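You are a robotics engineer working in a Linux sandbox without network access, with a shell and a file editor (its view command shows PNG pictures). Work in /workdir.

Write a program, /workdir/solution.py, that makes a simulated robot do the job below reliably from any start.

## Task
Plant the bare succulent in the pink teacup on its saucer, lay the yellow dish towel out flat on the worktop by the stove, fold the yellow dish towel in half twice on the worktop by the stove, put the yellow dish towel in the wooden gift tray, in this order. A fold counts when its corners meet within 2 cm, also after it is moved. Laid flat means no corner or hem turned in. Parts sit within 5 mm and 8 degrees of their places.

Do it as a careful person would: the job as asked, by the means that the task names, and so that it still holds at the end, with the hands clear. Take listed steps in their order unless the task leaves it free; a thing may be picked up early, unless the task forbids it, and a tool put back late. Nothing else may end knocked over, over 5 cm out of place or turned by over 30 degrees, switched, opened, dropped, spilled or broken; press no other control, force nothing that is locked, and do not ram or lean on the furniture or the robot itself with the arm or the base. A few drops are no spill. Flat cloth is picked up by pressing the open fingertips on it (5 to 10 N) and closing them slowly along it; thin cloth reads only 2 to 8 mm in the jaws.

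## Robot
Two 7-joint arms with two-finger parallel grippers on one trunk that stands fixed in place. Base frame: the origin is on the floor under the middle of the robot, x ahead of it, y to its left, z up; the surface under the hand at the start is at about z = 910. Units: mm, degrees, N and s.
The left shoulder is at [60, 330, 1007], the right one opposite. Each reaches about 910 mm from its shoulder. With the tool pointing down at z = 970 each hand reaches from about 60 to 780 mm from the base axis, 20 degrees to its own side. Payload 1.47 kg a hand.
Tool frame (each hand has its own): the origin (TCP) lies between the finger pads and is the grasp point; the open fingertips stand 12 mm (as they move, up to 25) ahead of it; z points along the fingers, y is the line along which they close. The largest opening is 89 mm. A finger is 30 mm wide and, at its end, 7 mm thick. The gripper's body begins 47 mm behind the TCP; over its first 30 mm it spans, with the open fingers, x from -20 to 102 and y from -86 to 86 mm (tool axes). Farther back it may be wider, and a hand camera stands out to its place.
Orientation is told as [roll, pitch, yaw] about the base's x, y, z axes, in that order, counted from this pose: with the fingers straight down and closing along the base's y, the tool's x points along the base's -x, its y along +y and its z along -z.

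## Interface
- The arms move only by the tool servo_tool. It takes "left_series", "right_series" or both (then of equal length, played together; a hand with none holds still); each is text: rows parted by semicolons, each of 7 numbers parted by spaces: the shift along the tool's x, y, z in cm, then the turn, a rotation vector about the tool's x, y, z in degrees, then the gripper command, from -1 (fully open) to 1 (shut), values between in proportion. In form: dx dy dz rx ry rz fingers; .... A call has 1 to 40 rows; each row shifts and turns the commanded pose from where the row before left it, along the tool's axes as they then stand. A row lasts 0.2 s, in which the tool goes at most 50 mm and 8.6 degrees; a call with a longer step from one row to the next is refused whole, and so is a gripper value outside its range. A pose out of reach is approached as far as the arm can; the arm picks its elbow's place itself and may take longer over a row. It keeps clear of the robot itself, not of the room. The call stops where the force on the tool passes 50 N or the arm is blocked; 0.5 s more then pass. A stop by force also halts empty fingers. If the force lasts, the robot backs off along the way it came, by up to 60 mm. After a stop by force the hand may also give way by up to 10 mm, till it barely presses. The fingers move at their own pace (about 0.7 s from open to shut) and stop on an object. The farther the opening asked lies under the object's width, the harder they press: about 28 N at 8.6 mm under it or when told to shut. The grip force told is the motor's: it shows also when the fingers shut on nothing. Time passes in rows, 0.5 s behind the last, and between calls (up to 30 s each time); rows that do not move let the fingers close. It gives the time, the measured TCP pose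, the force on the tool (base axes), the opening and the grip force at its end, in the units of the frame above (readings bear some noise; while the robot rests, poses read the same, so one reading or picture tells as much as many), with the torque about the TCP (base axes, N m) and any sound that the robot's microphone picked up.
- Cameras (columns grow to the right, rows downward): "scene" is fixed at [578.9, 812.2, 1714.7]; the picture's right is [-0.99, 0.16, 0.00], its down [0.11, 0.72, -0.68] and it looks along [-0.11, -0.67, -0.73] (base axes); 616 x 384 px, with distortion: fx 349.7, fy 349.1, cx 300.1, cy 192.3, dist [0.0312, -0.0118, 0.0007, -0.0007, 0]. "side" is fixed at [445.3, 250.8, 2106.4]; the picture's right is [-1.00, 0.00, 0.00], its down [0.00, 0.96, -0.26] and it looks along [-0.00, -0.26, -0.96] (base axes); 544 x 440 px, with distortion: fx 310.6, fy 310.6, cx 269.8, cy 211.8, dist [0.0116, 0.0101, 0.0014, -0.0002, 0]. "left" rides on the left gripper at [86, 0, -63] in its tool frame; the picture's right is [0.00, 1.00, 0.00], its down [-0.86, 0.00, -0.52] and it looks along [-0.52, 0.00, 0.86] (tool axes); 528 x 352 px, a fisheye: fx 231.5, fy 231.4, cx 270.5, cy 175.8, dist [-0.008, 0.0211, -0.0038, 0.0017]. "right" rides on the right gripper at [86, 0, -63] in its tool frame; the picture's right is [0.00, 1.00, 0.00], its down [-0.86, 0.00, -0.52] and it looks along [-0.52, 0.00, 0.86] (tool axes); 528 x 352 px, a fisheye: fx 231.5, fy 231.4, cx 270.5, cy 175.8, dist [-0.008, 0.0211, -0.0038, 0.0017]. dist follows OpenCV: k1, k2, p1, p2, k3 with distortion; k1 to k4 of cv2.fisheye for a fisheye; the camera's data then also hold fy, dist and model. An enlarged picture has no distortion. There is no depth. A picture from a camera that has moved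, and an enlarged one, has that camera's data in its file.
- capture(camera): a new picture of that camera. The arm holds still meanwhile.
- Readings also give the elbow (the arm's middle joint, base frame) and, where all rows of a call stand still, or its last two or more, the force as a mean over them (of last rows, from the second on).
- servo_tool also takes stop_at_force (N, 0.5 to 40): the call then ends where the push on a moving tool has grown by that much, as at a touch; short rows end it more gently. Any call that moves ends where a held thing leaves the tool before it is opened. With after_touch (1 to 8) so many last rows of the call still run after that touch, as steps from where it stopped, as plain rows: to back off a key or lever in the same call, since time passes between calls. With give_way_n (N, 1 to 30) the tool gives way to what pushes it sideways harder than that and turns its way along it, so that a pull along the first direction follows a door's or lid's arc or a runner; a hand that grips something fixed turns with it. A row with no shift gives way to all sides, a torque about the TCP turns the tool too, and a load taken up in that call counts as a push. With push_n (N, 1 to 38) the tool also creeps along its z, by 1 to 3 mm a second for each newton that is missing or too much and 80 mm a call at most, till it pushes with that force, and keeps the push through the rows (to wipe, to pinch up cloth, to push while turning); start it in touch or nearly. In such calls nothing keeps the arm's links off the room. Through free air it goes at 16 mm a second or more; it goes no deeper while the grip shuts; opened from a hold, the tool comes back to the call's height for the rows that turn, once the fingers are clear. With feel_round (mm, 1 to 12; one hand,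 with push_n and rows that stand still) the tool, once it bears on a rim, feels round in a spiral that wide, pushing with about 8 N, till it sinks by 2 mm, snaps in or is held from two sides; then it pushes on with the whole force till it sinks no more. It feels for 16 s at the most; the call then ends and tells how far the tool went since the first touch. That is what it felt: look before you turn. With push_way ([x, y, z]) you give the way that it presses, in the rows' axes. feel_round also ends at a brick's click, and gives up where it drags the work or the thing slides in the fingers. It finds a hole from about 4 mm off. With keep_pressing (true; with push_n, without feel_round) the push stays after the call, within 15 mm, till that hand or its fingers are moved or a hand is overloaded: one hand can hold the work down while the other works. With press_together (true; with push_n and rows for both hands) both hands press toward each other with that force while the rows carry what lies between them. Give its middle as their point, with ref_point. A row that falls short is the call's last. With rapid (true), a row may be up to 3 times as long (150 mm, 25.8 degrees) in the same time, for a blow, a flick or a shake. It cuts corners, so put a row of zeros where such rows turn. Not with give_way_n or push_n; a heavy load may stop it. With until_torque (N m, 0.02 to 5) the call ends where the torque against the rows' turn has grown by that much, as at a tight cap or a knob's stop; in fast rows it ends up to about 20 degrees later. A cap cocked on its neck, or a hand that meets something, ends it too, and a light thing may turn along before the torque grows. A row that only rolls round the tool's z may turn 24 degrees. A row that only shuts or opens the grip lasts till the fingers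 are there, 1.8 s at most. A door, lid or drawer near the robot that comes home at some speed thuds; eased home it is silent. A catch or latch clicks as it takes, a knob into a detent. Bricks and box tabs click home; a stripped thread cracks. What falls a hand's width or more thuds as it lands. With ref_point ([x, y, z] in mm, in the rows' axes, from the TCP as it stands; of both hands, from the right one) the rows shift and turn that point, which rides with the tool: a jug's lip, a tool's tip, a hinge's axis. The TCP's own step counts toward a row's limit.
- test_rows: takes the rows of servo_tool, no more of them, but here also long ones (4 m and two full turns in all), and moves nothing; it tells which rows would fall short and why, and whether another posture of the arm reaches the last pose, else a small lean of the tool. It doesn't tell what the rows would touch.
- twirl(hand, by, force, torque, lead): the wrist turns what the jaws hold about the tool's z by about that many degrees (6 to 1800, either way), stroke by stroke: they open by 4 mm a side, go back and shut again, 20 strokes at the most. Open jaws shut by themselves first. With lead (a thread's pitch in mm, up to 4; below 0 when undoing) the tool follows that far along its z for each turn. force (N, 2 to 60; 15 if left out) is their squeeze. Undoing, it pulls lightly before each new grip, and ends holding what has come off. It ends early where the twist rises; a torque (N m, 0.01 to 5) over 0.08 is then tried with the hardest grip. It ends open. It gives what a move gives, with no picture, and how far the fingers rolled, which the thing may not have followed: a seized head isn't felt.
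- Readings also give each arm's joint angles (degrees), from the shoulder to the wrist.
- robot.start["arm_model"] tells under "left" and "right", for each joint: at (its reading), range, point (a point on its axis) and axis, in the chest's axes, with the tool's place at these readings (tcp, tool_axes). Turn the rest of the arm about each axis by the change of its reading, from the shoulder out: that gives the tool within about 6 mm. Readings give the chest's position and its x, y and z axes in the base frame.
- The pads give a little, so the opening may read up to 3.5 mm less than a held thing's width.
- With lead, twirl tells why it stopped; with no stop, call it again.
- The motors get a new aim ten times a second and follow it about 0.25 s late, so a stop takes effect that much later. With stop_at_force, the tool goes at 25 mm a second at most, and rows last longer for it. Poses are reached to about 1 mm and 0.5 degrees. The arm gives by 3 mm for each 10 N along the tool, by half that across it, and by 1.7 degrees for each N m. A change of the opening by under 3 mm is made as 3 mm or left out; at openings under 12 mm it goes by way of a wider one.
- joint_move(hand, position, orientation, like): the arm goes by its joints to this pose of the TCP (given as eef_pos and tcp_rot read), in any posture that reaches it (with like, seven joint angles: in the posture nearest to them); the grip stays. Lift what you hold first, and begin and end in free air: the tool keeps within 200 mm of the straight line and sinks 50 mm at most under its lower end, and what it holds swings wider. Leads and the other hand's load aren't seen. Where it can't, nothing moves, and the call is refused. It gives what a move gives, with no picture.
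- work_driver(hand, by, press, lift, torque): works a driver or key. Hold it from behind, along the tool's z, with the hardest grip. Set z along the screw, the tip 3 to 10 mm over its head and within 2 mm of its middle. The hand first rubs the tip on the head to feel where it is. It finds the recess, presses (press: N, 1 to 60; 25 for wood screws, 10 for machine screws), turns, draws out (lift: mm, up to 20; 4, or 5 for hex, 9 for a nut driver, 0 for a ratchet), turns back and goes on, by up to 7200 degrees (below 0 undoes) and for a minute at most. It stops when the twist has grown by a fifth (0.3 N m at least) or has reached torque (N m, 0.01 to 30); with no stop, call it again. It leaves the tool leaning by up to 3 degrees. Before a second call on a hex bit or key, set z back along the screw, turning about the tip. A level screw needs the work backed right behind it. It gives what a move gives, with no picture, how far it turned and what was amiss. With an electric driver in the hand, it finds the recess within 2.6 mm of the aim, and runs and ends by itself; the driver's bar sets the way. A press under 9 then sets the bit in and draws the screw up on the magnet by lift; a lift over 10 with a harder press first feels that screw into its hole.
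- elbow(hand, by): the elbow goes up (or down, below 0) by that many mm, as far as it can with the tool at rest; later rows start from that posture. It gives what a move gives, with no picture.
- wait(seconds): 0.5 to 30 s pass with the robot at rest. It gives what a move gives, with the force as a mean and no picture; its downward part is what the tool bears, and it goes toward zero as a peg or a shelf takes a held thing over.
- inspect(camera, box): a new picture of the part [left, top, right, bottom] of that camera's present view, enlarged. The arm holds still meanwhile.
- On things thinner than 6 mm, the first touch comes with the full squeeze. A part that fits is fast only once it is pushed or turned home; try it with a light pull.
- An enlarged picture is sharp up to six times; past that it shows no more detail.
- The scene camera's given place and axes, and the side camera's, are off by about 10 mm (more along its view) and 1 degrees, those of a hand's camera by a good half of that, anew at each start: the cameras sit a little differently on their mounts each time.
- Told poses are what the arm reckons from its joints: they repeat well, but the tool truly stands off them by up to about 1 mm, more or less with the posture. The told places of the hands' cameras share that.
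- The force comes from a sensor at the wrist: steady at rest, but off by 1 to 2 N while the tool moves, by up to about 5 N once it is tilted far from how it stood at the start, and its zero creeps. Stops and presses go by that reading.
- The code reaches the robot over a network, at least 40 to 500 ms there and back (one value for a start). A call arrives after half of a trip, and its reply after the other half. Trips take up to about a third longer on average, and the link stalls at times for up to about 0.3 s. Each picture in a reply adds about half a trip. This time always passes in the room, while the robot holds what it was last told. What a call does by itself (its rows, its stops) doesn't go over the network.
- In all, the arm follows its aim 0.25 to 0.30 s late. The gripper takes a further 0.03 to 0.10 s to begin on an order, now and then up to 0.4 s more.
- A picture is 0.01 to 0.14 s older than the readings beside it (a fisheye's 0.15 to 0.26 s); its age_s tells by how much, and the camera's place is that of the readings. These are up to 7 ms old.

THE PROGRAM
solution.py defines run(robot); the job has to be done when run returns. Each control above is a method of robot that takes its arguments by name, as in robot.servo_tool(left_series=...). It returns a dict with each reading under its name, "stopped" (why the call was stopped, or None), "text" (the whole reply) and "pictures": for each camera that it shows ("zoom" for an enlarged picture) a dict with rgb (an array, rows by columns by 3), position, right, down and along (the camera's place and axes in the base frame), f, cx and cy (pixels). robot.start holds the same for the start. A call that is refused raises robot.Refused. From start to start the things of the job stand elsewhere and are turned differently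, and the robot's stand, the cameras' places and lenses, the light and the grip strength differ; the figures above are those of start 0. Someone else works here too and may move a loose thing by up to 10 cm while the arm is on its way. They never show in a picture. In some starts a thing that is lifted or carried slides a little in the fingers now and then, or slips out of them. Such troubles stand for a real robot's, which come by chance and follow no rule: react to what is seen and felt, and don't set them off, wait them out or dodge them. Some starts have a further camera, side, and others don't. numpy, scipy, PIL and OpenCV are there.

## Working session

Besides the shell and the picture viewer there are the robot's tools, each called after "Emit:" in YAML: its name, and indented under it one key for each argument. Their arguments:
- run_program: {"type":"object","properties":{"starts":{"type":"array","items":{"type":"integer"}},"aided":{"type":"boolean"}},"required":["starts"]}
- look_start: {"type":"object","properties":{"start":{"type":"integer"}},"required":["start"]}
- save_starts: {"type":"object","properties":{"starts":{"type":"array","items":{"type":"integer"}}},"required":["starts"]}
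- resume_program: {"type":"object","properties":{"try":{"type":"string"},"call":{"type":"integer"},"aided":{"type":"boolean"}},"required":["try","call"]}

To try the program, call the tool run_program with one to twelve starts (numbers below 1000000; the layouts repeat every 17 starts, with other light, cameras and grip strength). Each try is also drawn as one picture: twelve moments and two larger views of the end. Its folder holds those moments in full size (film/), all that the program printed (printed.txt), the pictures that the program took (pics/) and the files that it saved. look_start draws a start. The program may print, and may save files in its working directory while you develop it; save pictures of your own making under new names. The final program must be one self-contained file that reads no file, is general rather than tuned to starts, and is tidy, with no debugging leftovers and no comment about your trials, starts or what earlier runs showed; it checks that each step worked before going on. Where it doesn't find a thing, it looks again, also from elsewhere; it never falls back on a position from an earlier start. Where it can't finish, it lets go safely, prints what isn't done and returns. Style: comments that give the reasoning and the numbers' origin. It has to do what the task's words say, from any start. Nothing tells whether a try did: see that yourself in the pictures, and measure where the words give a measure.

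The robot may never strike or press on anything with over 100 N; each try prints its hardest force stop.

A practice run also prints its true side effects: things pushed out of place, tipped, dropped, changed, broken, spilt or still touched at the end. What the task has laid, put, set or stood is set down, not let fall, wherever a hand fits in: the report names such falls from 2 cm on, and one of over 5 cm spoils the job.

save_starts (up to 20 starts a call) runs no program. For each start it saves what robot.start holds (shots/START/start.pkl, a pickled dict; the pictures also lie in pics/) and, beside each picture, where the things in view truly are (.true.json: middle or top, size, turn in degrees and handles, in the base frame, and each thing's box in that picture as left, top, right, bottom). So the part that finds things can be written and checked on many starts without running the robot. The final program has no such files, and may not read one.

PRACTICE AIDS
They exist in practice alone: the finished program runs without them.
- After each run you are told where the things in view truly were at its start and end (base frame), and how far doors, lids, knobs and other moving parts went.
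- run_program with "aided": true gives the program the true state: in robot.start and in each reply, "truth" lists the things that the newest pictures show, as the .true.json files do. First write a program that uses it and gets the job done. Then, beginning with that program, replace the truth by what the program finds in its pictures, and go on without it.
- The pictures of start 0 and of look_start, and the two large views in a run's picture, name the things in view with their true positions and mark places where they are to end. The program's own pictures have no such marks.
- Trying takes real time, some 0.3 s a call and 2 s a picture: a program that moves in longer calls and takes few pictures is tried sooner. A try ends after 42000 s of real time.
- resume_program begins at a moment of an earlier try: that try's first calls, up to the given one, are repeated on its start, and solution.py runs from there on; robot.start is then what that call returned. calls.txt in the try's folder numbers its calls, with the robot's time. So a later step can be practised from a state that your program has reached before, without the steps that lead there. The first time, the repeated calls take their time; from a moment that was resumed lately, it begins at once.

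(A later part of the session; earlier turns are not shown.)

View /workdir/runs/050_start6/film.png

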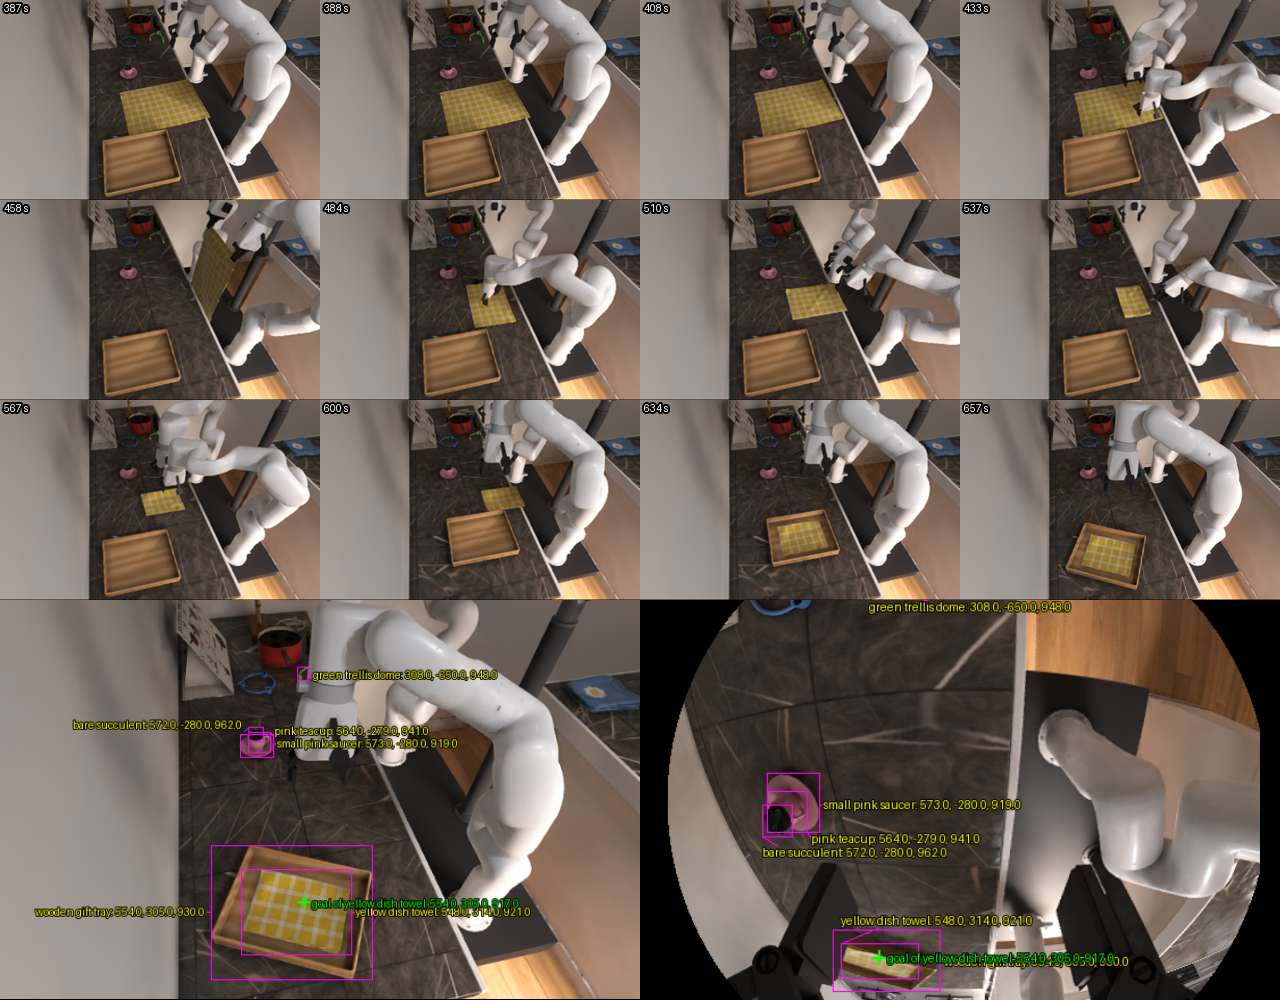

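```bash
cd /workdir; ls; wc -l src/*.py; cat mk.sh
```

```text
ed.py
lay.py
lib.py
mc.py
mk.sh
mont.py
pics
room.py
runs
s2.py
shots
show.sh
sim2d.py
solution.py
src
start0
summ.py
t1.py
t10.py
t11.py
t12.py
t13.py
t14.py
t15.py
t16.py
t17.py
t2.py
t3.py
t4.py
t5.py
t6.py
t7.py
t8.py
t9.py
v
   261 src/a_motion.py
   125 src/b_view.py
    70 src/c_eyes.py
     8 src/cal3.py
     2 src/cal6.py
   123 src/d_cloth.py
    23 src/e1.py
    34 src/e10.py
    15 src/e11.py
    78 src/e12.py
    22 src/e13.py
    11 src/e14.py
    15 src/e15.py
    15 src/e16.py
    42 src/e17.py
    19 src/e18.py
     2 src/e19.py
    14 src/e2.py
    17 src/e20.py
    14 src/e21.py
    21 src/e22.py
    18 src/e23.py
    53 src/e24.py
    29 src/e25.py
    13 src/e26.py
    22 src/e27.py
    22 src/e28.py
    10 src/e29.py
    15 src/e3.py
    28 src/e30.py
    23 src/e31.py
     9 src/e32.py
    16 src/e4.py
    19 src/e5.py
    15 src/e6.py
    43 src/e7.py
    17 src/e8.py
    15 src/e9.py
    96 src/e_things.py
   265 src/f_towel.py
   232 src/g_fold.py
   226 src/h_plant.py
    60 src/i_tray.py
    37 src/j_main.py
     4 src/p1.py
    45 src/x_debug.py
    19 src/x_exp.py
    50 src/xlib.py
    48 src/y_dev.py
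   124 src/z_hooks.py
  2504 total
cat src/[a-j]_*.py src/z_hooks.py "$@" > solution.py && python3 -c "import ast;ast.parse(open('solution.py').read())"
```

```bash
cd /workdir; cat src/a_motion.py src/b_view.py
```

```text
from contextlib import suppress

import cv2
import numpy as np
from scipy import ndimage
from scipy.optimize import least_squares
from scipy.spatial.distance import cdist
from scipy.spatial.transform import Rotation
from scipy.stats import theilslopes

HANDS = ("left", "right")
OTHER = {"left": "right", "right": "left"}
SHOULDER = {"left": np.array([60.0, 330.0]), "right": np.array([60.0, -330.0])}
FINGERS_DOWN = np.diag([-1.0, 1.0, -1.0])  # the tool's axes at roll = pitch = yaw = 0
OPEN = 89.0                                # the largest opening, mm
UP = np.array([0.0, 0.0, 1.0])
SIDE = {"left": 1.0, "right": -1.0}        # the sign of y on each hand's own side
INWARD = {"left": 270.0, "right": 90.0}    # the yaw at which the cameras face each other
CRUISE = 1090.0                            # a TCP height that clears all but the far clutter


    """Things are not as a step needs them; the hands let go and the step begins anew."""


class Failed(Exception):
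    """A step that could not be done; the text says why."""


def persist(step, let_go, done=None, tries=6):
    """Does the step till it runs through or, if it has a test, till that passes."""
    trouble = "it did not come out right"
    for left in range(tries, -1, -1):
        try:
            if done and done():
                return
            if left:
                step()
                if not done:
                    return
        except Again as error:
            trouble = str(error)
            let_go()
    raise Failed(trouble)


def unit(v):
    v = np.asarray(v, float)
    return v / max(np.linalg.norm(v), 1e-9)


def heading(v):
    return float(np.degrees(np.arctan2(v[1], v[0])))


def way(degrees):
    return np.array([np.cos(np.radians(degrees)), np.sin(np.radians(degrees))])


def wrap(degrees):
    return (degrees + 180.0) % 360.0 - 180.0


def at(xy, z):
    return np.array([xy[0], xy[1], z], float)


def dist(a, b):
    return float(np.linalg.norm(np.asarray(a, float) - np.asarray(b, float)))


class Pose:
    """A tool pose with its opening.

    yaw is where the hand's camera faces with the fingers down (the jaws close across that
    way), and is not wrapped, so that it also says which way round the wrist goes. lean is a
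    level vector: the fingers swing out toward it by its length in degrees.
    """

    def __init__(self, p, yaw, lean=(0.0, 0.0), width=OPEN):
        self.p, self.yaw = np.array(p, float), float(yaw)
        self.lean, self.width = np.array(lean, float), float(width)

    def but(self, **changes):
        return Pose(**{**vars(self), **changes})

    def shifted(self, by):
        return self.but(p=self.p + by)

    def toward(self, other, share):
        return Pose(**{k: v + (getattr(other, k) - v) * share for k, v in vars(self).items()})

    @property
    def axes(self):
        swing = Rotation.from_rotvec([self.lean[1], -self.lean[0], 0.0], degrees=True)
        return (swing * Rotation.from_euler("z", self.yaw, degrees=True)).as_matrix() @ FINGERS_DOWN


def wrist_yaw(hand, xy, yaw):
    """The turn of this yaw that the wrist has: its stops lie where the camera faces away
    from the shoulder, so it covers the one full turn from that heading on."""
    out = heading(np.asarray(xy[:2]) - SHOULDER[hand])
    return out + (yaw - out) % 360.0


def wrist_room(hand, xy, yaw):
    """Degrees between this yaw and the wrist's stops."""
    return abs(wrap(yaw - heading(np.asarray(xy[:2]) - SHOULDER[hand])))


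def stretch(hand, pose):
    """How far the wrist's bend would lie from the shoulder. By the arm's model the bend is
    247 mm behind the TCP and 76 mm beside the tool's axis, and the straight arm spans 649 mm."""
    z = pose.axes[:, 2]
    back = pose.p - 247 * z - at(SHOULDER[hand], 1007)
    return float(np.hypot(back @ z, np.linalg.norm(np.cross(back, z)) - 76))


def in_reach(hand, pose, toward=None):
    """The pose with the least lean that brings it well within reach. The lean is along the
    tool's x unless a heading is given, so that both fingertips stay level."""
    for degrees in range(0, 81, 2):
        for side in (way(pose.yaw), -way(pose.yaw)) if toward is None else (way(toward),):
            leaned = pose.but(lean=pose.lean + degrees * side)
            if stretch(hand, leaned) < 628:
                return leaned
    return pose


def raised(hand, pose):
    """A high pose within reach: the fingers lean away from the shoulder as far as it takes."""
    return in_reach(hand, pose, heading(pose.p[:2] - SHOULDER[hand]))


def parked(hand):
    return Pose((270, SIDE[hand] * 400, 1200), INWARD[hand])


class Arms:
    """Turns poses in the base frame into rows, and keeps the newest readings."""

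    def __init__(self, robot):
        self.robot, self.now = robot, robot.start
        self.aim = {}
        for hand in HANDS:
            held = self.now[hand + "_grip_force"] > 5
            self.aim[hand] = self.measured(hand, 0.0 if held else self.opening(hand))

    def call(self, name, **arguments):
        reply = getattr(self.robot, name)(**arguments)
        if "left_eef_pos" in reply:
            self.now = reply
        return reply

    def axes(self, hand):
        turn = Rotation.from_euler("xyz", self.now[hand + "_tcp_rot"], degrees=True)
        return turn.as_matrix() @ FINGERS_DOWN

    def place(self, hand):
        return np.array(self.now[hand + "_eef_pos"], float)

    def opening(self, hand):
        return float(self.now[hand + "_gripper_width"])

    def force(self, hand):
        return np.array(self.now[hand + "_wrist_force"], float)

    def measured(self, hand, width):
        axes, p = self.axes(hand), self.place(hand)
        lean = unit(axes[:2, 2]) * np.degrees(np.arccos(np.clip(-axes[2, 2], -1, 1)))
        turn = Pose(p, 0, lean).axes.T @ axes
        yaw = -heading(turn[:2, 0])
        # The last joint reads zero with the camera facing the shoulder; it settles the turn.
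        last = self.now[hand + "_joint angles"][6] * (1 if hand == "left" else -1)
        rough = heading(p[:2] - SHOULDER[hand]) + 180 + last
        return Pose(p, rough + wrap(yaw - rough), lean, width)

    def plan(self, goals, speed, turn_rate, least_rows):
        """Poses row by row through the goals, the hands in step."""
        track = {hand: [self.aim[hand]] for hand in goals}
        for leg in zip(*goals.values()):
            rows = least_rows
            for hand, goal in zip(goals, leg):
                start = track[hand][-1]
                turn = abs(goal.yaw - start.yaw) + dist(goal.lean, start.lean)
                rows = max(rows, dist(goal.p, start.p) / (0.2 * speed), turn / (0.2 * turn_rate))
            rows = int(np.ceil(rows - 0.005))
            for hand, goal in zip(goals, leg):
                start = track[hand][-1]
                track[hand] += [start.toward(goal, (i + 1) / rows) for i in range(rows)]
        return track

    @staticmethod
    def series(poses):
        rows = []
        for a, b in zip(poses, poses[1:]):
            shift = a.axes.T @ (b.p - a.p) / 10
            turn = Rotation.from_matrix(a.axes.T @ b.axes).as_rotvec(degrees=True)
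            grip = np.clip(1 - 2 * b.width / OPEN, -1, 1)
            rows.append(" ".join(f"{v:.4f}" for v in (*shift, *turn, grip)))
        return "; ".join(rows)

    def move(self, goals, speed=230.0, turn_rate=42.0, least_rows=1, **options):
        """Moves the hands through their goals ({hand: pose or list of poses}); True if all
        arrived. The default paces are just under a row's limits of 50 mm and 8.6 degrees."""
        goals = {h: g if isinstance(g, list) else [g] for h, g in goals.items()}
        track = self.plan(goals, speed, turn_rate, least_rows)
        rows = len(next(iter(track.values()))) - 1
        for first in range(0, rows, 40):
            part = {hand: poses[first:first + 41] for hand, poses in track.items()}
            reply = self.call("servo_tool", **options,
                              **{h + "_series": self.series(p) for h, p in part.items()})
            arrived = not reply["stopped"]
            for hand, poses in part.items():
                real = self.measured(hand, poses[-1].width)
                arrived &= dist(real.p, poses[-1].p) < 8 or "push_n" in options
                # Rows count from the commanded pose, from which a loaded arm stands off.
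                loaded = np.linalg.norm(self.force(hand)) > 3 and not options
                self.aim[hand] = poses[-1] if arrived and loaded else real
            if not arrived:
                return False
        return True

    def askew(self, hand):
        """Near a joint's stop the arm swings its elbow out, and leaves it there till the forearm
        comes down on the worktop. With the elbow on top the third joint reads zero."""
        return abs(self.now[hand + "_joint angles"][2]) > 40

    def straighten(self, hand, pose):
        """Takes a pose in free air by the joints, with the elbow on top."""
        out = heading(pose.p[:2] - SHOULDER[hand])
        like = [-SIDE[hand] * out, 0, 0, 90, 0, 90, SIDE[hand] * (pose.yaw - out - 180)]
        turn = Rotation.from_matrix(pose.axes @ FINGERS_DOWN).as_euler("xyz", degrees=True)
        with suppress(self.robot.Refused):  # then the arm goes on as it stands
            self.call("joint_move", hand=hand, position=pose.p.tolist(), orientation=turn.tolist(), like=like)
        self.aim[hand] = self.measured(hand, self.aim[hand].width)

    def arch(self, hand, goal):
        """The way up, across and down to the goal, never low over the things."""
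        start = self.aim[hand]
        level = max(CRUISE, min(start.p[2], goal.p[2]))
        return [raised(hand, pose.but(p=at(pose.p, max(pose.p[2], level)))) for pose in (start, goal)] + [goal]

    def travel(self, goals):
        """Takes empty hands to their goals ({hand: pose}); True if all arrived."""
        for short in (False, True):
            if short or any(map(self.askew, goals)):
                tops = {hand: self.arch(hand, goal)[:2] for hand, goal in goals.items()}
                self.move(tops, least_rows=0)
                for hand in goals:
                    if (short or self.askew(hand)) and self.place(hand)[2] > CRUISE - 20:
                        self.straighten(hand, tops[hand][1])
            arrived = self.move({hand: self.arch(hand, goal) for hand, goal in goals.items()}, least_rows=0)
            if arrived or self.now["stopped"]:
                break
        return arrived

    def touch(self, hand, depth, force=3.0, speed=25.0):
        """Lowers the hand till it meets something; False if nothing came within the depth."""
        self.move({hand: self.aim[hand].shifted(-depth * UP)}, speed, stop_at_force=force)
        return bool(self.now["stopped"])


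TABLE = 910.0                  # the worktop's height, from the task's description
FRONT, WALL = 198.0, 822.0     # its front edge and the wall behind it, as x


class Sheet:
    """A grid on which pictures are laid out: rows along x, columns along y, or along z if it
    stands upright."""

    def __init__(self, low, high, step, upright=False):
        self.low, self.step, self.upright = np.array(low, float), step, upright
        self.shape = tuple(np.round((np.array(high) - self.low) / step).astype(int) + 1)
        self.xy = self.point(np.moveaxis(np.indices(self.shape), 0, -1))

    @classmethod
    def around(cls, centre, half, step):
        return cls(np.asarray(centre[:2]) - half, np.asarray(centre[:2]) + half, step)

    def point(self, cell):
        return self.low + np.asarray(cell) * self.step

    def read(self, layer, xy):
        """The layer's values at these points; zero off the grid."""
        cells = np.moveaxis((np.asarray(xy) - self.low) / self.step, -1, 0)
        flat = ndimage.map_coordinates(layer.astype(np.float32), cells.reshape(2, -1), order=1)
        return flat.reshape(cells.shape[1:])


class View:
    """A hand camera's picture with its pose. mount holds the camera's shift (mm) and turn
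    (degrees) on the hand, in its own axes, against the place that the robot tells. Only the
    part down to lowest (rad under the axis) is used: the fingertips begin at 0.15."""

    def __init__(self, hand, picture, mount, lowest=0.13):
        self.hand, self.picture, self.rgb = hand, picture, np.asarray(picture["rgb"])
        self.lowest = lowest
        told = np.array([picture[k] for k in ("right", "down", "along")], float).T
        self.axes = told @ Rotation.from_rotvec(mount[3:], degrees=True).as_matrix()
        self.eye = np.array(picture["position"], float) + told @ mount[:3]
        self.focal = np.array([picture["f"], picture.get("fy", picture["f"])], float)
        self.middle = np.array([picture["cx"], picture["cy"]], float)

    def pixel(self, points):
        """Where the points lie in the picture, and whether they show there."""
        local = (np.asarray(points, float) - self.eye) @ self.axes
        across = np.maximum(np.linalg.norm(local[..., :2], axis=-1, keepdims=True), 1e-9)
        angle = np.arctan2(across, local[..., 2:])
        if self.picture.get("model") == "fisheye":
            radius = angle * np.polyval([*self.picture["dist"][::-1], 1.0], angle ** 2)
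        else:
            radius = np.tan(np.minimum(angle, 1.5))
        side = local[..., :2] / across
        uv = self.middle + self.focal * radius * side
        inside = (uv >= 1).all(-1) & (uv <= np.array(self.rgb.shape[1::-1]) - 2).all(-1)
        # The lens goes dark from 1.08 rad out.
        return uv, inside & (angle[..., 0] < 1.05) & ((angle * side)[..., 1] < self.lowest)

    def lay_out(self, sheet, level=TABLE):
        """The picture as seen square on to the sheet, true for what lies at that level."""
        points = np.dstack([sheet.xy, np.full(sheet.shape, level)])
        uv, seen = self.pixel(points[..., [0, 2, 1]] if sheet.upright else points)
        return cv2.remap(self.rgb, uv.astype(np.float32), None, cv2.INTER_LINEAR), seen


def grain_matches(views, sheet):
    """Pairs of places at which two views put the same patch of the worktop's grain."""
    half, search = 16, 11  # cells of 2 mm: 64 mm patches, and twice the mounts' stated error
    grains = []
    for view in views:
        rgb, seen = view.lay_out(sheet)
        grey = np.log(rgb.mean(2, dtype=np.float32) + 10)
        # Only the dark top itself lies at a known height: not its glare, nor what stands on it.
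        level = cv2.GaussianBlur(grey, (0, 0), 3)
        seen &= (level < np.median(level[seen]) + 0.5) & (vividness(rgb) < 0.3)
        clear = ndimage.minimum_filter(seen, 2 * half + 5, mode="constant")
        grains.append((cv2.GaussianBlur(grey, (0, 0), 0.8) - level, clear))
    found, edge = [], half + search
    for i, j in zip(*np.triu_indices(len(views), 1)):
        (one, clear), (two, clear_too) = grains[i], grains[j]
        spots = np.argwhere((clear & clear_too)[edge:-edge:half, edge:-edge:half]) * half + edge
        for r, c in spots:
            score = cv2.matchTemplate(two[r - edge:r + edge + 1, c - edge:c + edge + 1],
                                      one[r - half:r + half + 1, c - half:c + half + 1],
                                      cv2.TM_CCOEFF_NORMED)
            y, x = np.unravel_index(score.argmax(), score.shape)
            if score[y, x] > 0.55 and 0 < min(y, x) and max(y, x) < 2 * search:
                slope = np.array(np.gradient(score[y - 1:y + 2, x - 1:x + 2]))[:, 1, 1]
                bend = np.array([np.diff(score[y - 1:y + 2, x], 2), np.diff(score[y, x - 1:x + 2], 2)])
                shift = np.array([y, x]) - search - slope / np.minimum(bend[:, 0], -1e-6)
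                found.append((i, j, *sheet.point((r, c)), *sheet.point(shift + (r, c))))
    return np.array(found).reshape(-1, 6)


def vividness(rgb):
    smooth = cv2.GaussianBlur(rgb.astype(np.float32), (0, 0), 1.5)
    return np.ptp(smooth, axis=2) / (smooth.max(2) + 40)


def calibrate(views):
    """The cameras' mounts that make these views, taken with differently turned wrists, agree
    on the worktop's grain. The stated error of some 5 mm would miss the saucer's well."""
    sheet = Sheet((FRONT, -700), (WALL, 700), 2.0)
    mounts = np.zeros(12)

    def remounted(values):
        return [View(v.hand, v.picture, values.reshape(2, 6)[HANDS.index(v.hand)]) for v in views]

    for _ in range(2):
        current = remounted(mounts)
        matches = grain_matches(current, sheet)
        which = matches[:, :2].astype(int)
        points = np.dstack([matches[:, 2:].reshape(-1, 2, 2), np.full(which.shape, TABLE)])
        eyes, axes = np.array([v.eye for v in current]), np.array([v.axes for v in current])
        rays = np.einsum("nkij,nki->nkj", axes[which], points - eyes[which])

        def misses(values):
            trial = remounted(values)
            eye = np.array([v.eye for v in trial])[which]
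            ray = np.einsum("nkij,nkj->nki", np.array([v.axes for v in trial])[which], rays)
            hit = eye + ray * (TABLE - eye[..., 2:]) / ray[..., 2:]
            return np.r_[(hit[:, 0, :2] - hit[:, 1, :2]).ravel(), values / np.tile([6, 6, 6, .6, .6, .6], 2)]

        mounts = least_squares(misses, mounts, loss="cauchy", f_scale=1.0).x
    return dict(zip(HANDS, mounts.reshape(2, 6)))
```

```bash
cd /workdir; cat src/c_eyes.py src/d_cloth.py
```

```text
CAMERA = np.array([86.0, 0.0, -63.0])    # a hand's camera in its tool frame
SIGHT = np.array([-0.26, 0.0, 0.966])    # the middle of its free view, clear of the fingertips


def vantage(hand, target, yaw, height):
    """A pose whose camera looks at the target from this far above it: straight down if the
    arm reaches, else from as little toward the shoulder as it takes."""
    for pull in range(0, 600, 10):
        eye = target + at(pull * unit(SHOULDER[hand] - target[:2]), height)
        pose = Pose(eye, yaw)
        for _ in range(8):
            pose.lean += np.degrees(unit(target - eye) - pose.axes @ SIGHT)[:2]
        pose.p = eye - pose.axes @ CAMERA
        if stretch(hand, pose) < 620:
            break
    return pose.but(yaw=wrist_yaw(hand, pose.p, yaw))


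class Eyes:
    """The hands' cameras, with their mounts and colour casts as measured on the worktop."""

    def __init__(self, arms):
        self.arms = arms
        self.mount = {hand: np.zeros(6) for hand in HANDS}
        self.cast = {}

    def snap(self, hand, **options):
        picture = self.arms.call("capture", camera=hand)["pictures"][hand]
        return View(hand, picture, self.mount[hand], **options)

    def close_up(self, hand, target, radius):
        """An enlarged picture of what lies within this radius of the target."""
        wide = self.snap(hand)
        uv, _ = wide.pixel(target)
        half = max(30, wide.focal[0] * np.arctan2(radius, dist(target, wide.eye)))
        size = np.array(wide.rgb.shape[1::-1])
        uv = np.clip(uv, 30, size - 30)
        box = np.r_[np.maximum(uv - half, 0), np.minimum(uv + half, size)]
        reply = self.arms.call("inspect", camera=hand, box=[int(v) for v in box])
        return View(hand, reply["pictures"]["zoom"], self.mount[hand])

    def survey(self):
        """Three views from each hand, a quarter turn apart, which settle the mounts and show
        the whole worktop."""
        views = []
        for x, y, z, turn, lean in ((400, 330, 1270, 0, (0, 0)), (500, 250, 1240, 90, (12, 0)),
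                                    (420, 270, 1230, 180, (0, 0))):
            self.arms.move({hand: Pose((x, SIDE[hand] * y, z), INWARD[hand] - SIDE[hand] * turn, lean)
                            for hand in HANDS})
            self.arms.call("wait", seconds=0.5)
            views += [self.snap(hand) for hand in HANDS]
        self.mount = calibrate(views)
        views = [View(view.hand, view.picture, self.mount[view.hand]) for view in views]
        sheet = Sheet((FRONT + 10, -500), (WALL - 10, 500), 4.0)
        for hand in HANDS:
            laid = [view.lay_out(sheet) for view in views if view.hand == hand]
            tone = np.log(np.vstack([rgb[seen] for rgb, seen in laid]) + 4.0)
            bare = tone[:, 1] < np.median(tone[:, 1])  # the darker half is worktop
            self.cast[hand] = np.median(tone[bare] - tone[bare, 1:2], axis=0)
        return views

    def tones(self, view, sheet, level=TABLE):
        """Layers of log brightness, red over green, and green over blue, with where they were
        seen. The colours count from the worktop's, which takes out light and camera."""
        rgb, seen = view.lay_out(sheet, level)
        tone = np.log(cv2.GaussianBlur(rgb.astype(np.float32), (0, 0), 0.8) + 4) - self.cast[view.hand]
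        red, green, blue = np.moveaxis(tone.astype(np.float32), -1, 0)
        return green, red - green, green - blue, seen


def gap_to(mask, step):
    """Each cell's distance from the mask, mm."""
    return cv2.distanceTransform((~mask).astype(np.uint8), cv2.DIST_L2, cv2.DIST_MASK_PRECISE) * step


def closed(mask, radius, step):
    return gap_to(gap_to(mask, step) > radius, step) > radius - step


def largest(mask):
    labels, count = ndimage.label(mask)
    return labels == 1 + np.argmax(np.bincount(labels.ravel(), minlength=2)[1:]) if count else mask


def outline(mask, sheet):
    """The mask's outer edge, anticlockwise from above, a point every 2 mm."""
    contours, _ = cv2.findContours(mask.astype(np.uint8), cv2.RETR_EXTERNAL, cv2.CHAIN_APPROX_NONE)
    ring = sheet.point(max(contours, key=len)[:, 0, ::-1])
    ring = ndimage.gaussian_filter1d(ring, 1.0, axis=0, mode="wrap")
    if cv2.contourArea(ring.astype(np.float32), True) < 0:
        ring = ring[::-1]
    ring = np.vstack([ring, ring[:1]])
    run = np.r_[0, np.cumsum(np.linalg.norm(np.diff(ring, axis=0), axis=1))]
    return np.array([np.interp(np.arange(0, run[-1], 2.0), run, v) for v in ring.T]).T


class Tip:
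    """A pointed place of the towel's outline. Its two hems leave it along the headings
    hems[0] and hems[1]; the cloth lies anticlockwise from the first."""

    def __init__(self, xy, hems):
        self.xy, self.hems = np.array(xy, float), tuple(hems)
        self.angle = (hems[1] - hems[0]) % 360
        self.inward = hems[0] + self.angle / 2
        self.square = 72 < self.angle < 108  # as a corner of the cloth is, unless it is folded


class Cloth:
    """The towel's outline in one view, laid out on a sheet at the given level."""

    def __init__(self, eyes, view, sheet, level=TABLE + 2):
        self.sheet, self.view, self.level, step = sheet, view, level, sheet.step
        light, red, yellow, self.seen = eyes.tones(view, sheet, level)
        # The checks measure about 1 in green over blue and 0.1 in red over green; the tray's
        # wood has 0.25 and 0.13.
        checks = self.seen & (yellow - 2 * red > 0.3) & (yellow > 0.45) & (red > -0.15)
        checks = ndimage.binary_opening(checks, iterations=max(1, round(1.5 / step)))
        # The bands between them, and along some hems, are 14 mm wide, no darker than the
        # checks, less red than wood and warmer than glare; the worktop is half as bright.
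        blur = lambda layer: cv2.GaussianBlur(layer.astype(np.float32), (0, 0), 12 / step)
        shade = blur(light * checks) / np.maximum(blur(checks), 1e-6)
        bright = light > np.maximum(shade, np.sum(light * checks) / max(checks.sum(), 1) - 0.15) - 0.3
        bands = bright & (yellow - 3 * red > 0.03) & (yellow + red > -0.13)
        # The worktop's front has a white trim, from which only a band's tint of 0.28 tells it.
        tinted = checks | bands & (yellow > 0.15) & (gap_to(checks, step) < 16)
        bands &= sheet.xy[..., 0] > FRONT + 20
        body = bands & (gap_to(checks, step) < 24) | closed(tinted, 9, step)
        body = ndimage.binary_opening(body & self.seen, iterations=max(1, round(1.5 / step)))
        self.mask = ndimage.binary_fill_holes(largest(closed(body, 4, step)))
        self.area = self.mask.sum() * step ** 2
        self.yellow, self.found = yellow, self.area > 2000  # a few checks at least
        self.ring = outline(self.mask, sheet) if self.found else np.zeros((0, 2))

    def tips(self):
        """The outline's corners of under 130 degrees that lie well inside the view."""
        ring, found = self.ring, []
        if len(ring) < 60:
            return found
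        ahead, behind = np.roll(ring, -14, 0) - ring, np.roll(ring, 14, 0) - ring
        angle = np.degrees(np.arctan2(*behind.T[::-1]) - np.arctan2(*ahead.T[::-1])) % 360
        clear = self.sheet.read(gap_to(~np.pad(self.seen[1:-1, 1:-1], 1), self.sheet.step), ring) > 5
        for i in np.flatnonzero((angle == ndimage.minimum_filter1d(angle, 21, mode="wrap"))
                                & (angle < 130) & clear):
            lines = []
            for sign in (1, -1):
                arm = ring[(i + sign * np.arange(3, 26)) % len(ring)]
                along = np.linalg.svd(arm - arm.mean(0))[2][0]
                lines.append((arm.mean(0), along * np.sign(along @ (arm[-1] - arm[0]))))
            (p, u), (q, v) = lines
            meet = p + u * np.linalg.lstsq(np.c_[u, -v], q - p, rcond=None)[0][0]
            found.append(Tip(meet if dist(meet, ring[i]) < 8 else ring[i], (heading(u), heading(v))))
        return found

    def weave(self, xy, radius):
        """The heading of the pattern's bands round a place, to a quarter turn."""
        near = np.linalg.norm(self.sheet.xy - xy, axis=-1) < radius
        near &= gap_to(~self.mask, self.sheet.step) > 4
        gx, gy = np.gradient(cv2.GaussianBlur(self.yellow, (0, 0), 1.5 / self.sheet.step))
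        slope = (gx + 1j * gy)[near]
        return float(np.degrees(np.angle(np.sum(slope ** 4 / (np.abs(slope) ** 2 + 1e-12)))) / 4)


class Patch:
    """The four-sided figure that fits the towel's outline, its corners anticlockwise. flaw is
    how far its border strays from the outline: a turned-in corner or a flap shows there."""

    def __init__(self, cloth):
        ring = cloth.ring
        box = cv2.boxPoints(cv2.minAreaRect(ring.astype(np.float32))).astype(float)
        box = box[np.argsort([heading(p - box.mean(0)) for p in box])]
        lines = []
        for a, b in zip(box, np.roll(box, -1, 0)):
            u, length = unit(b - a), dist(a, b)
            along, inside = (ring - a) @ u, (ring - a) @ (-u[1], u[0])
            marks = np.linspace(0.15, 0.85, 15) * length
            edge = [inside[np.abs(along - mark) < 4].min() for mark in marks]
            slope, offset = theilslopes(edge, marks)[:2]
            lines.append((a + offset * np.array([-u[1], u[0]]), u + slope * np.array([-u[1], u[0]])))
        self.corners = np.array([p + u * np.linalg.solve(np.c_[u, -v], q - p)[0]
                                 for (p, u), (q, v) in zip(np.roll(lines, 1, 0), lines)])
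        self.centre = self.corners.mean(0)
        self.edges = np.roll(self.corners, -1, 0) - self.corners
        self.sides = np.linalg.norm(self.edges, axis=1)
        border = self.corners + np.linspace(0, 1, 120)[:, None, None] * self.edges
        self.flaw = cdist(border.reshape(-1, 2), ring).min(1).max()

    def short_edge(self):
        """The left and right corner of the short edge that faces the robot most."""
        first = int(self.sides[1::2].sum() < self.sides[::2].sum())
        i = min((first, first + 2), key=lambda i: unit(self.edges[i])[1])
        return self.corners[i], self.corners[(i + 1) % 4]
```

```bash
cd /workdir; cat src/e_things.py src/f_towel.py
```

```text
def pink(light, red, yellow):
    """The glaze measures 0.2 in red and -0.18 in yellow; nothing else here has both."""
    return np.minimum(red, -yellow) / 0.16


def leaf(light, red, yellow):
    """The rosette measures about -0.3 in red. Grey things reach -0.13, and the garden things
    nearby are far bluer or yellower."""
    return np.minimum((-red - 0.12) / 0.12, (0.45 - np.abs(yellow)) / 0.1)


def wood(light, red, yellow):
    """The tray measures 0.07 and more in red and 0.13 and more in yellow, but is not as purely
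    yellow as the towel."""
    return np.minimum(np.minimum(red / 0.07, yellow / 0.14), (0.4 + 2 * red - yellow) / 0.15)


class Thing:
    """A rigid thing, known by its colour and by its outline at one height over its foot: a
    circle (half is its radius) or a rectangle (half its length and width)."""

    def __init__(self, name, colour, height, half):
        self.name, self.colour, self.height, self.half = name, colour, height, np.atleast_1d(half)
        self.xy, self.heading, self.foot = None, 0.0, TABLE

    def outside(self, offsets, degrees):
        """How far these offsets from its middle lie outside the outline."""
        if len(self.half) == 1:
            return np.linalg.norm(offsets, axis=-1) - self.half[0]
        return (np.abs(offsets @ np.c_[way(degrees), way(degrees + 90)]) - self.half).max(-1)

    def fit(self, layer, sheet, headings):
        """Where the outline best parts the layer's high values inside from low ones outside."""
        band = 4 * sheet.step
        cells = int((np.linalg.norm(self.half) + 2 * band) / sheet.step)
        offsets = Sheet.around((0, 0), cells * sheet.step, sheet.step).xy
        found = []
        for degrees in headings:
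            edge = self.outside(offsets, degrees) / band
            kernel = -edge * np.exp(-edge ** 2 * 2)
            kernel /= 2 * np.where(edge < 0, kernel[edge < 0].sum(), -kernel[edge > 0].sum())
            score = cv2.filter2D(layer.astype(np.float32), -1, kernel, borderType=cv2.BORDER_CONSTANT)
            cell = np.unravel_index(score.argmax(), score.shape)
            found.append((score[cell], sheet.point(cell), degrees))
        return max(found, key=lambda match: match[0])

    def layer(self, eyes, views, sheet, level):
        """1 where the views show its colour, -1 where they don't, 0 where they show nothing."""
        total, count = 0.0, 0
        for view in views:
            *tones, seen = eyes.tones(view, sheet, level)
            total, count = total + seen * (2 * np.clip(self.colour(*tones), 0, 1) - 1), count + seen
        return total / np.maximum(count, 1)

    def spot(self, eyes, views, sheet):
        """Notes where the views show it; False if under half its outline is to be seen."""
        layer = self.layer(eyes, views, sheet, self.foot + self.height)
        score, xy, degrees = self.fit(layer, sheet, [0] if len(self.half) == 1 else range(-90, 90, 4))
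        if len(self.half) == 2:
            score, xy, degrees = self.fit(layer, sheet, degrees + np.arange(-3, 3.1, 0.5))
        self.score = score
        if score > 0.4:
            self.xy, self.heading = xy, degrees
        return score > 0.4


WORKTOP = Sheet((FRONT, -850), (WALL, 800), 3.0)


def sweep(eyes):
    """Views of the whole worktop from other places than the survey's, one by one."""
    for hand, y in (("right", -300), ("right", -620), ("left", 0), ("left", 300), ("left", 560)):
        for x, yaw in ((640, 180), (380, INWARD[hand])):
            eyes.arms.travel({hand: vantage(hand, at((x, y), TABLE), yaw, 420),
                              OTHER[hand]: parked(OTHER[hand])})
            yield eyes.snap(hand)


def find(eyes, thing, views=()):
    """Finds the thing in these views, or else looks for it all over the worktop."""
    if views and thing.spot(eyes, views, WORKTOP):
        return
    if not any(thing.spot(eyes, [view], WORKTOP) for view in sweep(eyes)):
        raise Failed(f"the {thing.name} was not found")


def clutter(eyes, views):
    """The cells of WORKTOP that no view shows as bare: its tones stay within about 0.1."""
    bare = np.zeros(WORKTOP.shape, bool)
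    for view in views:
        light, red, yellow, seen = eyes.tones(view, WORKTOP, TABLE + 10)
        odd = np.maximum(np.hypot(red, yellow) / 0.16, (light - np.median(light[seen])) / 0.7)
        bare |= seen & (cv2.GaussianBlur(np.minimum(odd, 2), (0, 0), 1.0) < 1)
    return ndimage.binary_opening(~bare)


LONG, SHORT = 450.0, 315.0  # the towel's sides, measured on its outline


def tips_ahead(width):
    """How far the fingertips stand ahead of the TCP at this opening (the fingers swing on
    links); felt by touching the worktop."""
    return np.interp(width, [0, 20, 40, 50, 60, 76, 89], [24.3, 24.8, 23.6, 22.5, 20.7, 16.7, 11.8])


class Pinch:
    """Where and how the jaws gather the cloth. steady is the level direction toward the
    finger that is to stay in place, so that the rest of the towel is not dragged along."""

    def __init__(self, xy, yaw, width, inward, steady=(0.0, 0.0)):
        self.xy, self.yaw, self.width = np.array(xy, float), yaw, width
        self.inward, self.steady = inward, np.array(steady, float)

    @classmethod
    def across(cls, tip, depth=18.0, width=46.0):
        """Closes across the tip: it takes up least cloth, but some tips only buckle downward."""
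        return cls(tip.xy + depth * way(tip.inward), tip.inward, width, tip.inward)

    @classmethod
    def deep(cls, tip):
        return cls.across(tip, 30, 80)

    @classmethod
    def along(cls, tip, hem):
        """Closes along a hem, from just outside the corner to 60 mm in, the fingers' 30 mm
        wholly on the cloth: that raises a pleat at any corner."""
        u, normal = way(tip.hems[hem]), tip.hems[hem] + (-90 if hem else 90)
        return cls(tip.xy + 25 * u + 15 * way(normal), normal, 70.0, tip.inward, u)


class Unfolder:
    """Opens the towel out on the strip of worktop straight ahead, where both hands reach."""

    def __init__(self, arms, eyes):
        self.arms, self.eyes = arms, eyes
        self.others = []  # the things that stand beside that strip
        self.xy = np.array([(FRONT + WALL) / 2, 0.0])  # where to look for the towel first
        self.held = {}  # per holding hand: the corner's inward heading, counted from the yaw

    def look(self, hand, xy, half, height):
        target = at(xy, TABLE)
        self.arms.travel({hand: vantage(hand, target, INWARD[hand], height)})
        return Cloth(self.eyes, self.eyes.close_up(hand, target, half), Sheet.around(xy, half, 1.0))

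    def overview(self, half=300):
        """The whole towel, seen from over its middle, wherever it lies."""
        self.arms.travel({"right": parked("right")})
        for _ in range(4):
            guess, cloth = self.xy, self.look("left", self.xy, half, 460)
            if not cloth.found:
                seen = (Cloth(self.eyes, view, WORKTOP) for view in sweep(self.eyes))
                cloth = next((cloth for cloth in seen if cloth.found), None)
                if cloth is None:
                    raise Failed("the towel was not found")
                self.arms.travel({"right": parked("right")})
            self.xy = cloth.sheet.xy[cloth.mask].mean(0)
            if dist(self.xy, guess) < 30:
                break
        return cloth

    def go(self, goals):
        if not self.arms.travel(goals):
            raise Again(self.arms.now["stopped"] or "a pose was out of reach")

    def holds(self, hand):
        # A pleat reads 2 mm and more in the jaws, a single layer a little over 1.
        return hand in self.held and self.arms.opening(hand) > 0.7

    def carry(self, goals, **options):
        """A move that ends the step if a hand loses the cloth or cannot get there."""
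        goals = {hand: [raised(hand, pose) for pose in poses] for hand, poses in goals.items()}
        arrived = self.arms.move(goals, **options)
        if not all(map(self.holds, self.held)):
            raise Again("the towel slipped out")
        if not arrived and not ("stop_at_force" in options and self.arms.now["stopped"]):
            raise Again(self.arms.now["stopped"] or "a pose was out of reach")

    def through(self, *stations, **options):
        self.carry({hand: [poses[hand] for poses in stations] for hand in HANDS}, **options)

    def pinch(self, hand, pinch):
        """Pinches the cloth up and lifts it a little; True if the hand holds it."""
        arms = self.arms
        yaw = pinch.yaw + (180 if wrist_room(hand, pinch.xy, pinch.yaw) < 20 else 0)
        # The fingertips feel their way down from above the tray's rim, which is 40 mm high.
        pose = in_reach(hand, Pose(at(pinch.xy, TABLE + 50), wrist_yaw(hand, pinch.xy, yaw), width=pinch.width))
        above = pose.shifted(-tips_ahead(pinch.width) * pose.axes[:, 2])
        self.go({hand: above})
        if not arms.touch(hand, 60) or above.p[2] - arms.place(hand)[2] < 20:
            return False
        # The arm gives 3 mm for 10 N, so 2.2 mm below the touch presses with about 7 N.
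        arms.move({hand: [arms.aim[hand].but(width=w).shifted(
            at(pinch.steady * (pinch.width - w) / 2, tips_ahead(w) - tips_ahead(pinch.width) - 2.2))
            for w in pinch.width * np.r_[1, np.linspace(1, 0, 7)]]})
        arms.move({hand: arms.aim[hand].but(width=0).shifted(35 * UP)})
        if arms.opening(hand) > 1.7:
            self.held[hand] = wrap(pinch.inward - arms.aim[hand].yaw)
        else:
            self.release(hand)
        return hand in self.held

    def release(self, *hands, width=60.0):
        for hand in hands:
            self.held.pop(hand, None)
        self.arms.move({hand: self.arms.aim[hand].but(width=width) for hand in hands}, least_rows=2)

    def put_down(self):
        """Lays what still hangs from a hand back on the worktop, and parks the hands."""
        arms = self.arms
        holder = next(filter(self.holds, HANDS), None)
        free = [hand for hand in HANDS if hand != holder]
        self.release(*free)
        arms.travel({hand: parked(hand) for hand in free})
        if holder:
            pose, y = arms.aim[holder].but(lean=(0, 0)), SIDE[holder] * 90
            path = [raised(holder, pose.but(p=p, yaw=yaw)) for p, yaw in (
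                (at(pose.p, 1450), pose.yaw), ((420, -y, 1450), INWARD[holder]), ((450, y, 960), INWARD[holder]))]
            arms.move({holder: path})
            self.release(holder)
            arms.travel({holder: parked(holder)})
            self.xy = np.array([440.0, 0.0])

    def take_tip(self, hand, near, *styles):
        """Looks closely at the tip near that place and pinches it, in each style in turn; gives
        the tip, or None."""
        for style in styles:
            tips = [tip for tip in self.look(hand, near, 100, 200).tips() if dist(tip.xy, near) < 60]
            if not tips:
                break
            tip = min(tips, key=lambda tip: dist(tip.xy, near))
            if self.pinch(hand, style(tip)):
                return tip
            near = tip.xy
        return None

    def take_heap(self, cloth):
        """One hand takes the place that sticks out farthest, which is at or near a corner."""
        hand = "left" if self.xy[1] > -160 else "right"
        self.arms.travel({OTHER[hand]: parked(OTHER[hand])})
        # The hand needs worktop under its fingers, and room for its body beside them.
        tips = [tip for tip in cloth.tips() if FRONT + 25 < tip.xy[0] < WALL - 120 and abs(tip.xy[1]) < 250
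                and dist(tip.xy, SHOULDER[hand]) > 250
                and all(thing.outside(tip.xy - thing.xy, thing.heading) > 70 for thing in self.others)]
        tips.sort(key=lambda tip: 0.3 * (tip.angle + dist(tip.xy, SHOULDER[hand])) - dist(tip.xy, self.xy))
        middle = Pinch(np.clip(self.xy, (FRONT + 40, -np.inf), (WALL - 120, np.inf)), INWARD[hand], 80, 0)
        if not (any(self.take_tip(hand, tip.xy, Pinch.across, Pinch.deep) for tip in tips[:2])
                or self.pinch(hand, middle)):
            raise Again("the towel could not be picked up")
        self.held[hand] = 0.0  # a bunched grip has no way that it must face
        return hand

    def facing(self, hand, xy, inward):
        """The yaw that points the held corner's cloth this way, as far as the wrist allows."""
        out = heading(np.asarray(xy[:2]) - SHOULDER[hand])
        return float(np.clip(180 + wrap(inward - self.held[hand] - 180), out + 20, out + 340))

    def trail(self, holder):
        """Hangs the towel from one hand and drags its lowest corner out flat on the worktop;
        gives that corner's place and the length that hung."""
        arms, taker, side = self.arms, OTHER[holder], SIDE[holder]
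        start, end = -side * 180, side * 270
        hold = Pose((370, start, 1480), self.facing(holder, (370, start), INWARD[holder]), width=0)
        watch = Pose((330, start - side * 260, 1150), INWARD[taker], (0, side * 60))
        up = arms.aim[holder].but(p=at(arms.aim[holder].p, 1300), lean=(0, 0))
        self.carry({holder: [up, hold], taker: [parked(taker), watch]})
        hanging = Cloth(self.eyes, self.eyes.snap(taker), Sheet((120, 880), (620, 1450), 2.0, True), start)
        # Held near its middle, the towel ends above the camera's view, at half its diagonal.
        length = hold.p[2] - hanging.ring[:, 1].min() if hanging.found else 280.0
        # Going down more slowly than along, the tip trails instead of folding under.
        low = TABLE + max(length - 190, 80)
        path = ((370, start, min(hold.p[2], low + 210)), (385, start + 0.6 * (end - start), low), (400, end, low))
        self.carry({holder: [hold.but(p=p) for p in path]})
        cloth = self.look(taker, (385, end - side * 280), 260, 400)
        if not cloth.found:
            raise Again("the towel's tip is not in view")
        return cloth.ring[np.argmax(np.linalg.norm(cloth.ring - (400, end), axis=1))], length

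    def abreast(self, x, z, span, facing=0.0, lean=0.0):
        """Both hands side by side. Each corner points at the other hand, turned by facing toward
        the robot; close together, the wrists clear each other only within 40 degrees of INWARD."""
        poses, most = {}, 40 if facing else 180
        for hand in HANDS:
            xy = (x, SIDE[hand] * span / 2)
            yaw = np.clip(self.facing(hand, xy, INWARD[hand] - SIDE[hand] * facing),
                          INWARD[hand] - most, INWARD[hand] + most)
            poses[hand] = in_reach(hand, Pose(at(xy, z), yaw, (lean, 0), 0), 0.0)
        return poses

    def tauten(self, x, z, least, most, facing=0.0):
        """Draws the hands apart till the cloth pulls; gives how far apart they are then."""
        self.through(self.abreast(x, z, least, facing))
        self.through(self.abreast(x, z, most, facing), stop_at_force=2.5)
        return dist(self.arms.place("left"), self.arms.place("right"))

    def take_diagonal(self, cloth):
        """Hand over hand to two opposite corners: whatever the towel hangs by, its lowest point
        is a corner, and from a corner it is the opposite one. Gives the span between the hands."""
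        holder = self.take_heap(cloth)
        for _ in range(6):
            taker = OTHER[holder]
            near, length = self.trail(holder)
            hem = 0 if taker == "right" else 1  # the one that keeps the wrist from its stops
            tip = self.take_tip(taker, near, lambda tip: Pinch.along(tip, hem) if tip.square else Pinch.across(tip),
                                lambda tip: Pinch.along(tip, 1 - hem))
            if not tip:
                continue
            span = self.tauten(470, 1250, max(length - 160, 220), 590)
            # The diagonal is 549 mm, of which each pinch takes up about 20.
            if span > 495 and tip.square:
                return span
            self.through(self.abreast(470, 1250, max(span - 100, 220)))
            self.release(holder)
            holder = taker
        raise Again("two opposite corners were not found")

    def take_short_edge(self, span):
        """Lays the towel down doubled along its diagonal. Each free corner then sticks out as a
        tip, and shares a short edge with the nearer end; the upper flap's pair is taken."""
        self.through(self.abreast(560, 1170, span - 4), self.abreast(310, 960, span - 4))
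        self.release("right")
        cloth = self.look("right", (470, 0), 280, 360)
        flaps = {}
        for hand in HANDS:
            end = (310, SIDE[hand] * span / 2)
            tips = [tip for tip in cloth.tips() if tip.xy[0] > 400 and 200 < dist(tip.xy, end) < 345]
            if tips:
                flaps[hand] = max(tips, key=lambda tip: tip.xy[0])
        if not flaps:
            raise Again("the doubled towel shows no corner")
        # The flaps' patterns lie 20 degrees apart, and where they overlap the upper one's shows.
        shown = cloth.weave((440, np.mean([tip.xy[1] for tip in flaps.values()]) * (len(flaps) - 1)), 40)
        keeper = min(flaps, key=lambda hand: abs(wrap(4 * (
            cloth.weave(flaps[hand].xy + 50 * way(flaps[hand].inward), 40) - shown))))
        if keeper == "right":
            self.release("left")
            self.arms.travel({"left": parked("left")})
            ring = self.look("right", (320, -200), 170, 300).ring
            if not (len(ring) and self.take_tip("right", ring[ring[:, 1].argmin()], Pinch.across, Pinch.deep)):
                raise Again("the doubled towel's end could not be pinched")
        short = lambda tip: Pinch.along(tip, HANDS.index(keeper))
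        if not self.take_tip(OTHER[keeper], flaps[keeper].xy, short, short):
            raise Again("a corner could not be pinched")

    def spread(self):
        """Lifts the short edge, lets the far hem hang past the worktop's front and draws the
        towel back up over that edge, which smooths it."""
        arms = self.arms
        self.through({hand: arms.aim[hand].shifted(120 * UP) for hand in HANDS})
        span = self.tauten(400, 1430, 190, 330, 45) - 4
        self.through(self.abreast(175, 1410, span, 45, 30), self.abreast(160, 1240, span, 45, 15),
                     self.abreast(330, 1150, span, 45), self.abreast(560, 1000, span, 45),
                     self.abreast(680, 945, span, 45), speed=180)
        self.release(*HANDS, width=70)
        arms.travel({hand: arms.aim[hand].but(p=at(arms.aim[hand].p, CRUISE)) for hand in HANDS})
        self.xy = np.array([460.0, 0.0])

    def unfold(self, cloth):
        self.take_short_edge(self.take_diagonal(cloth))
        self.spread()
```

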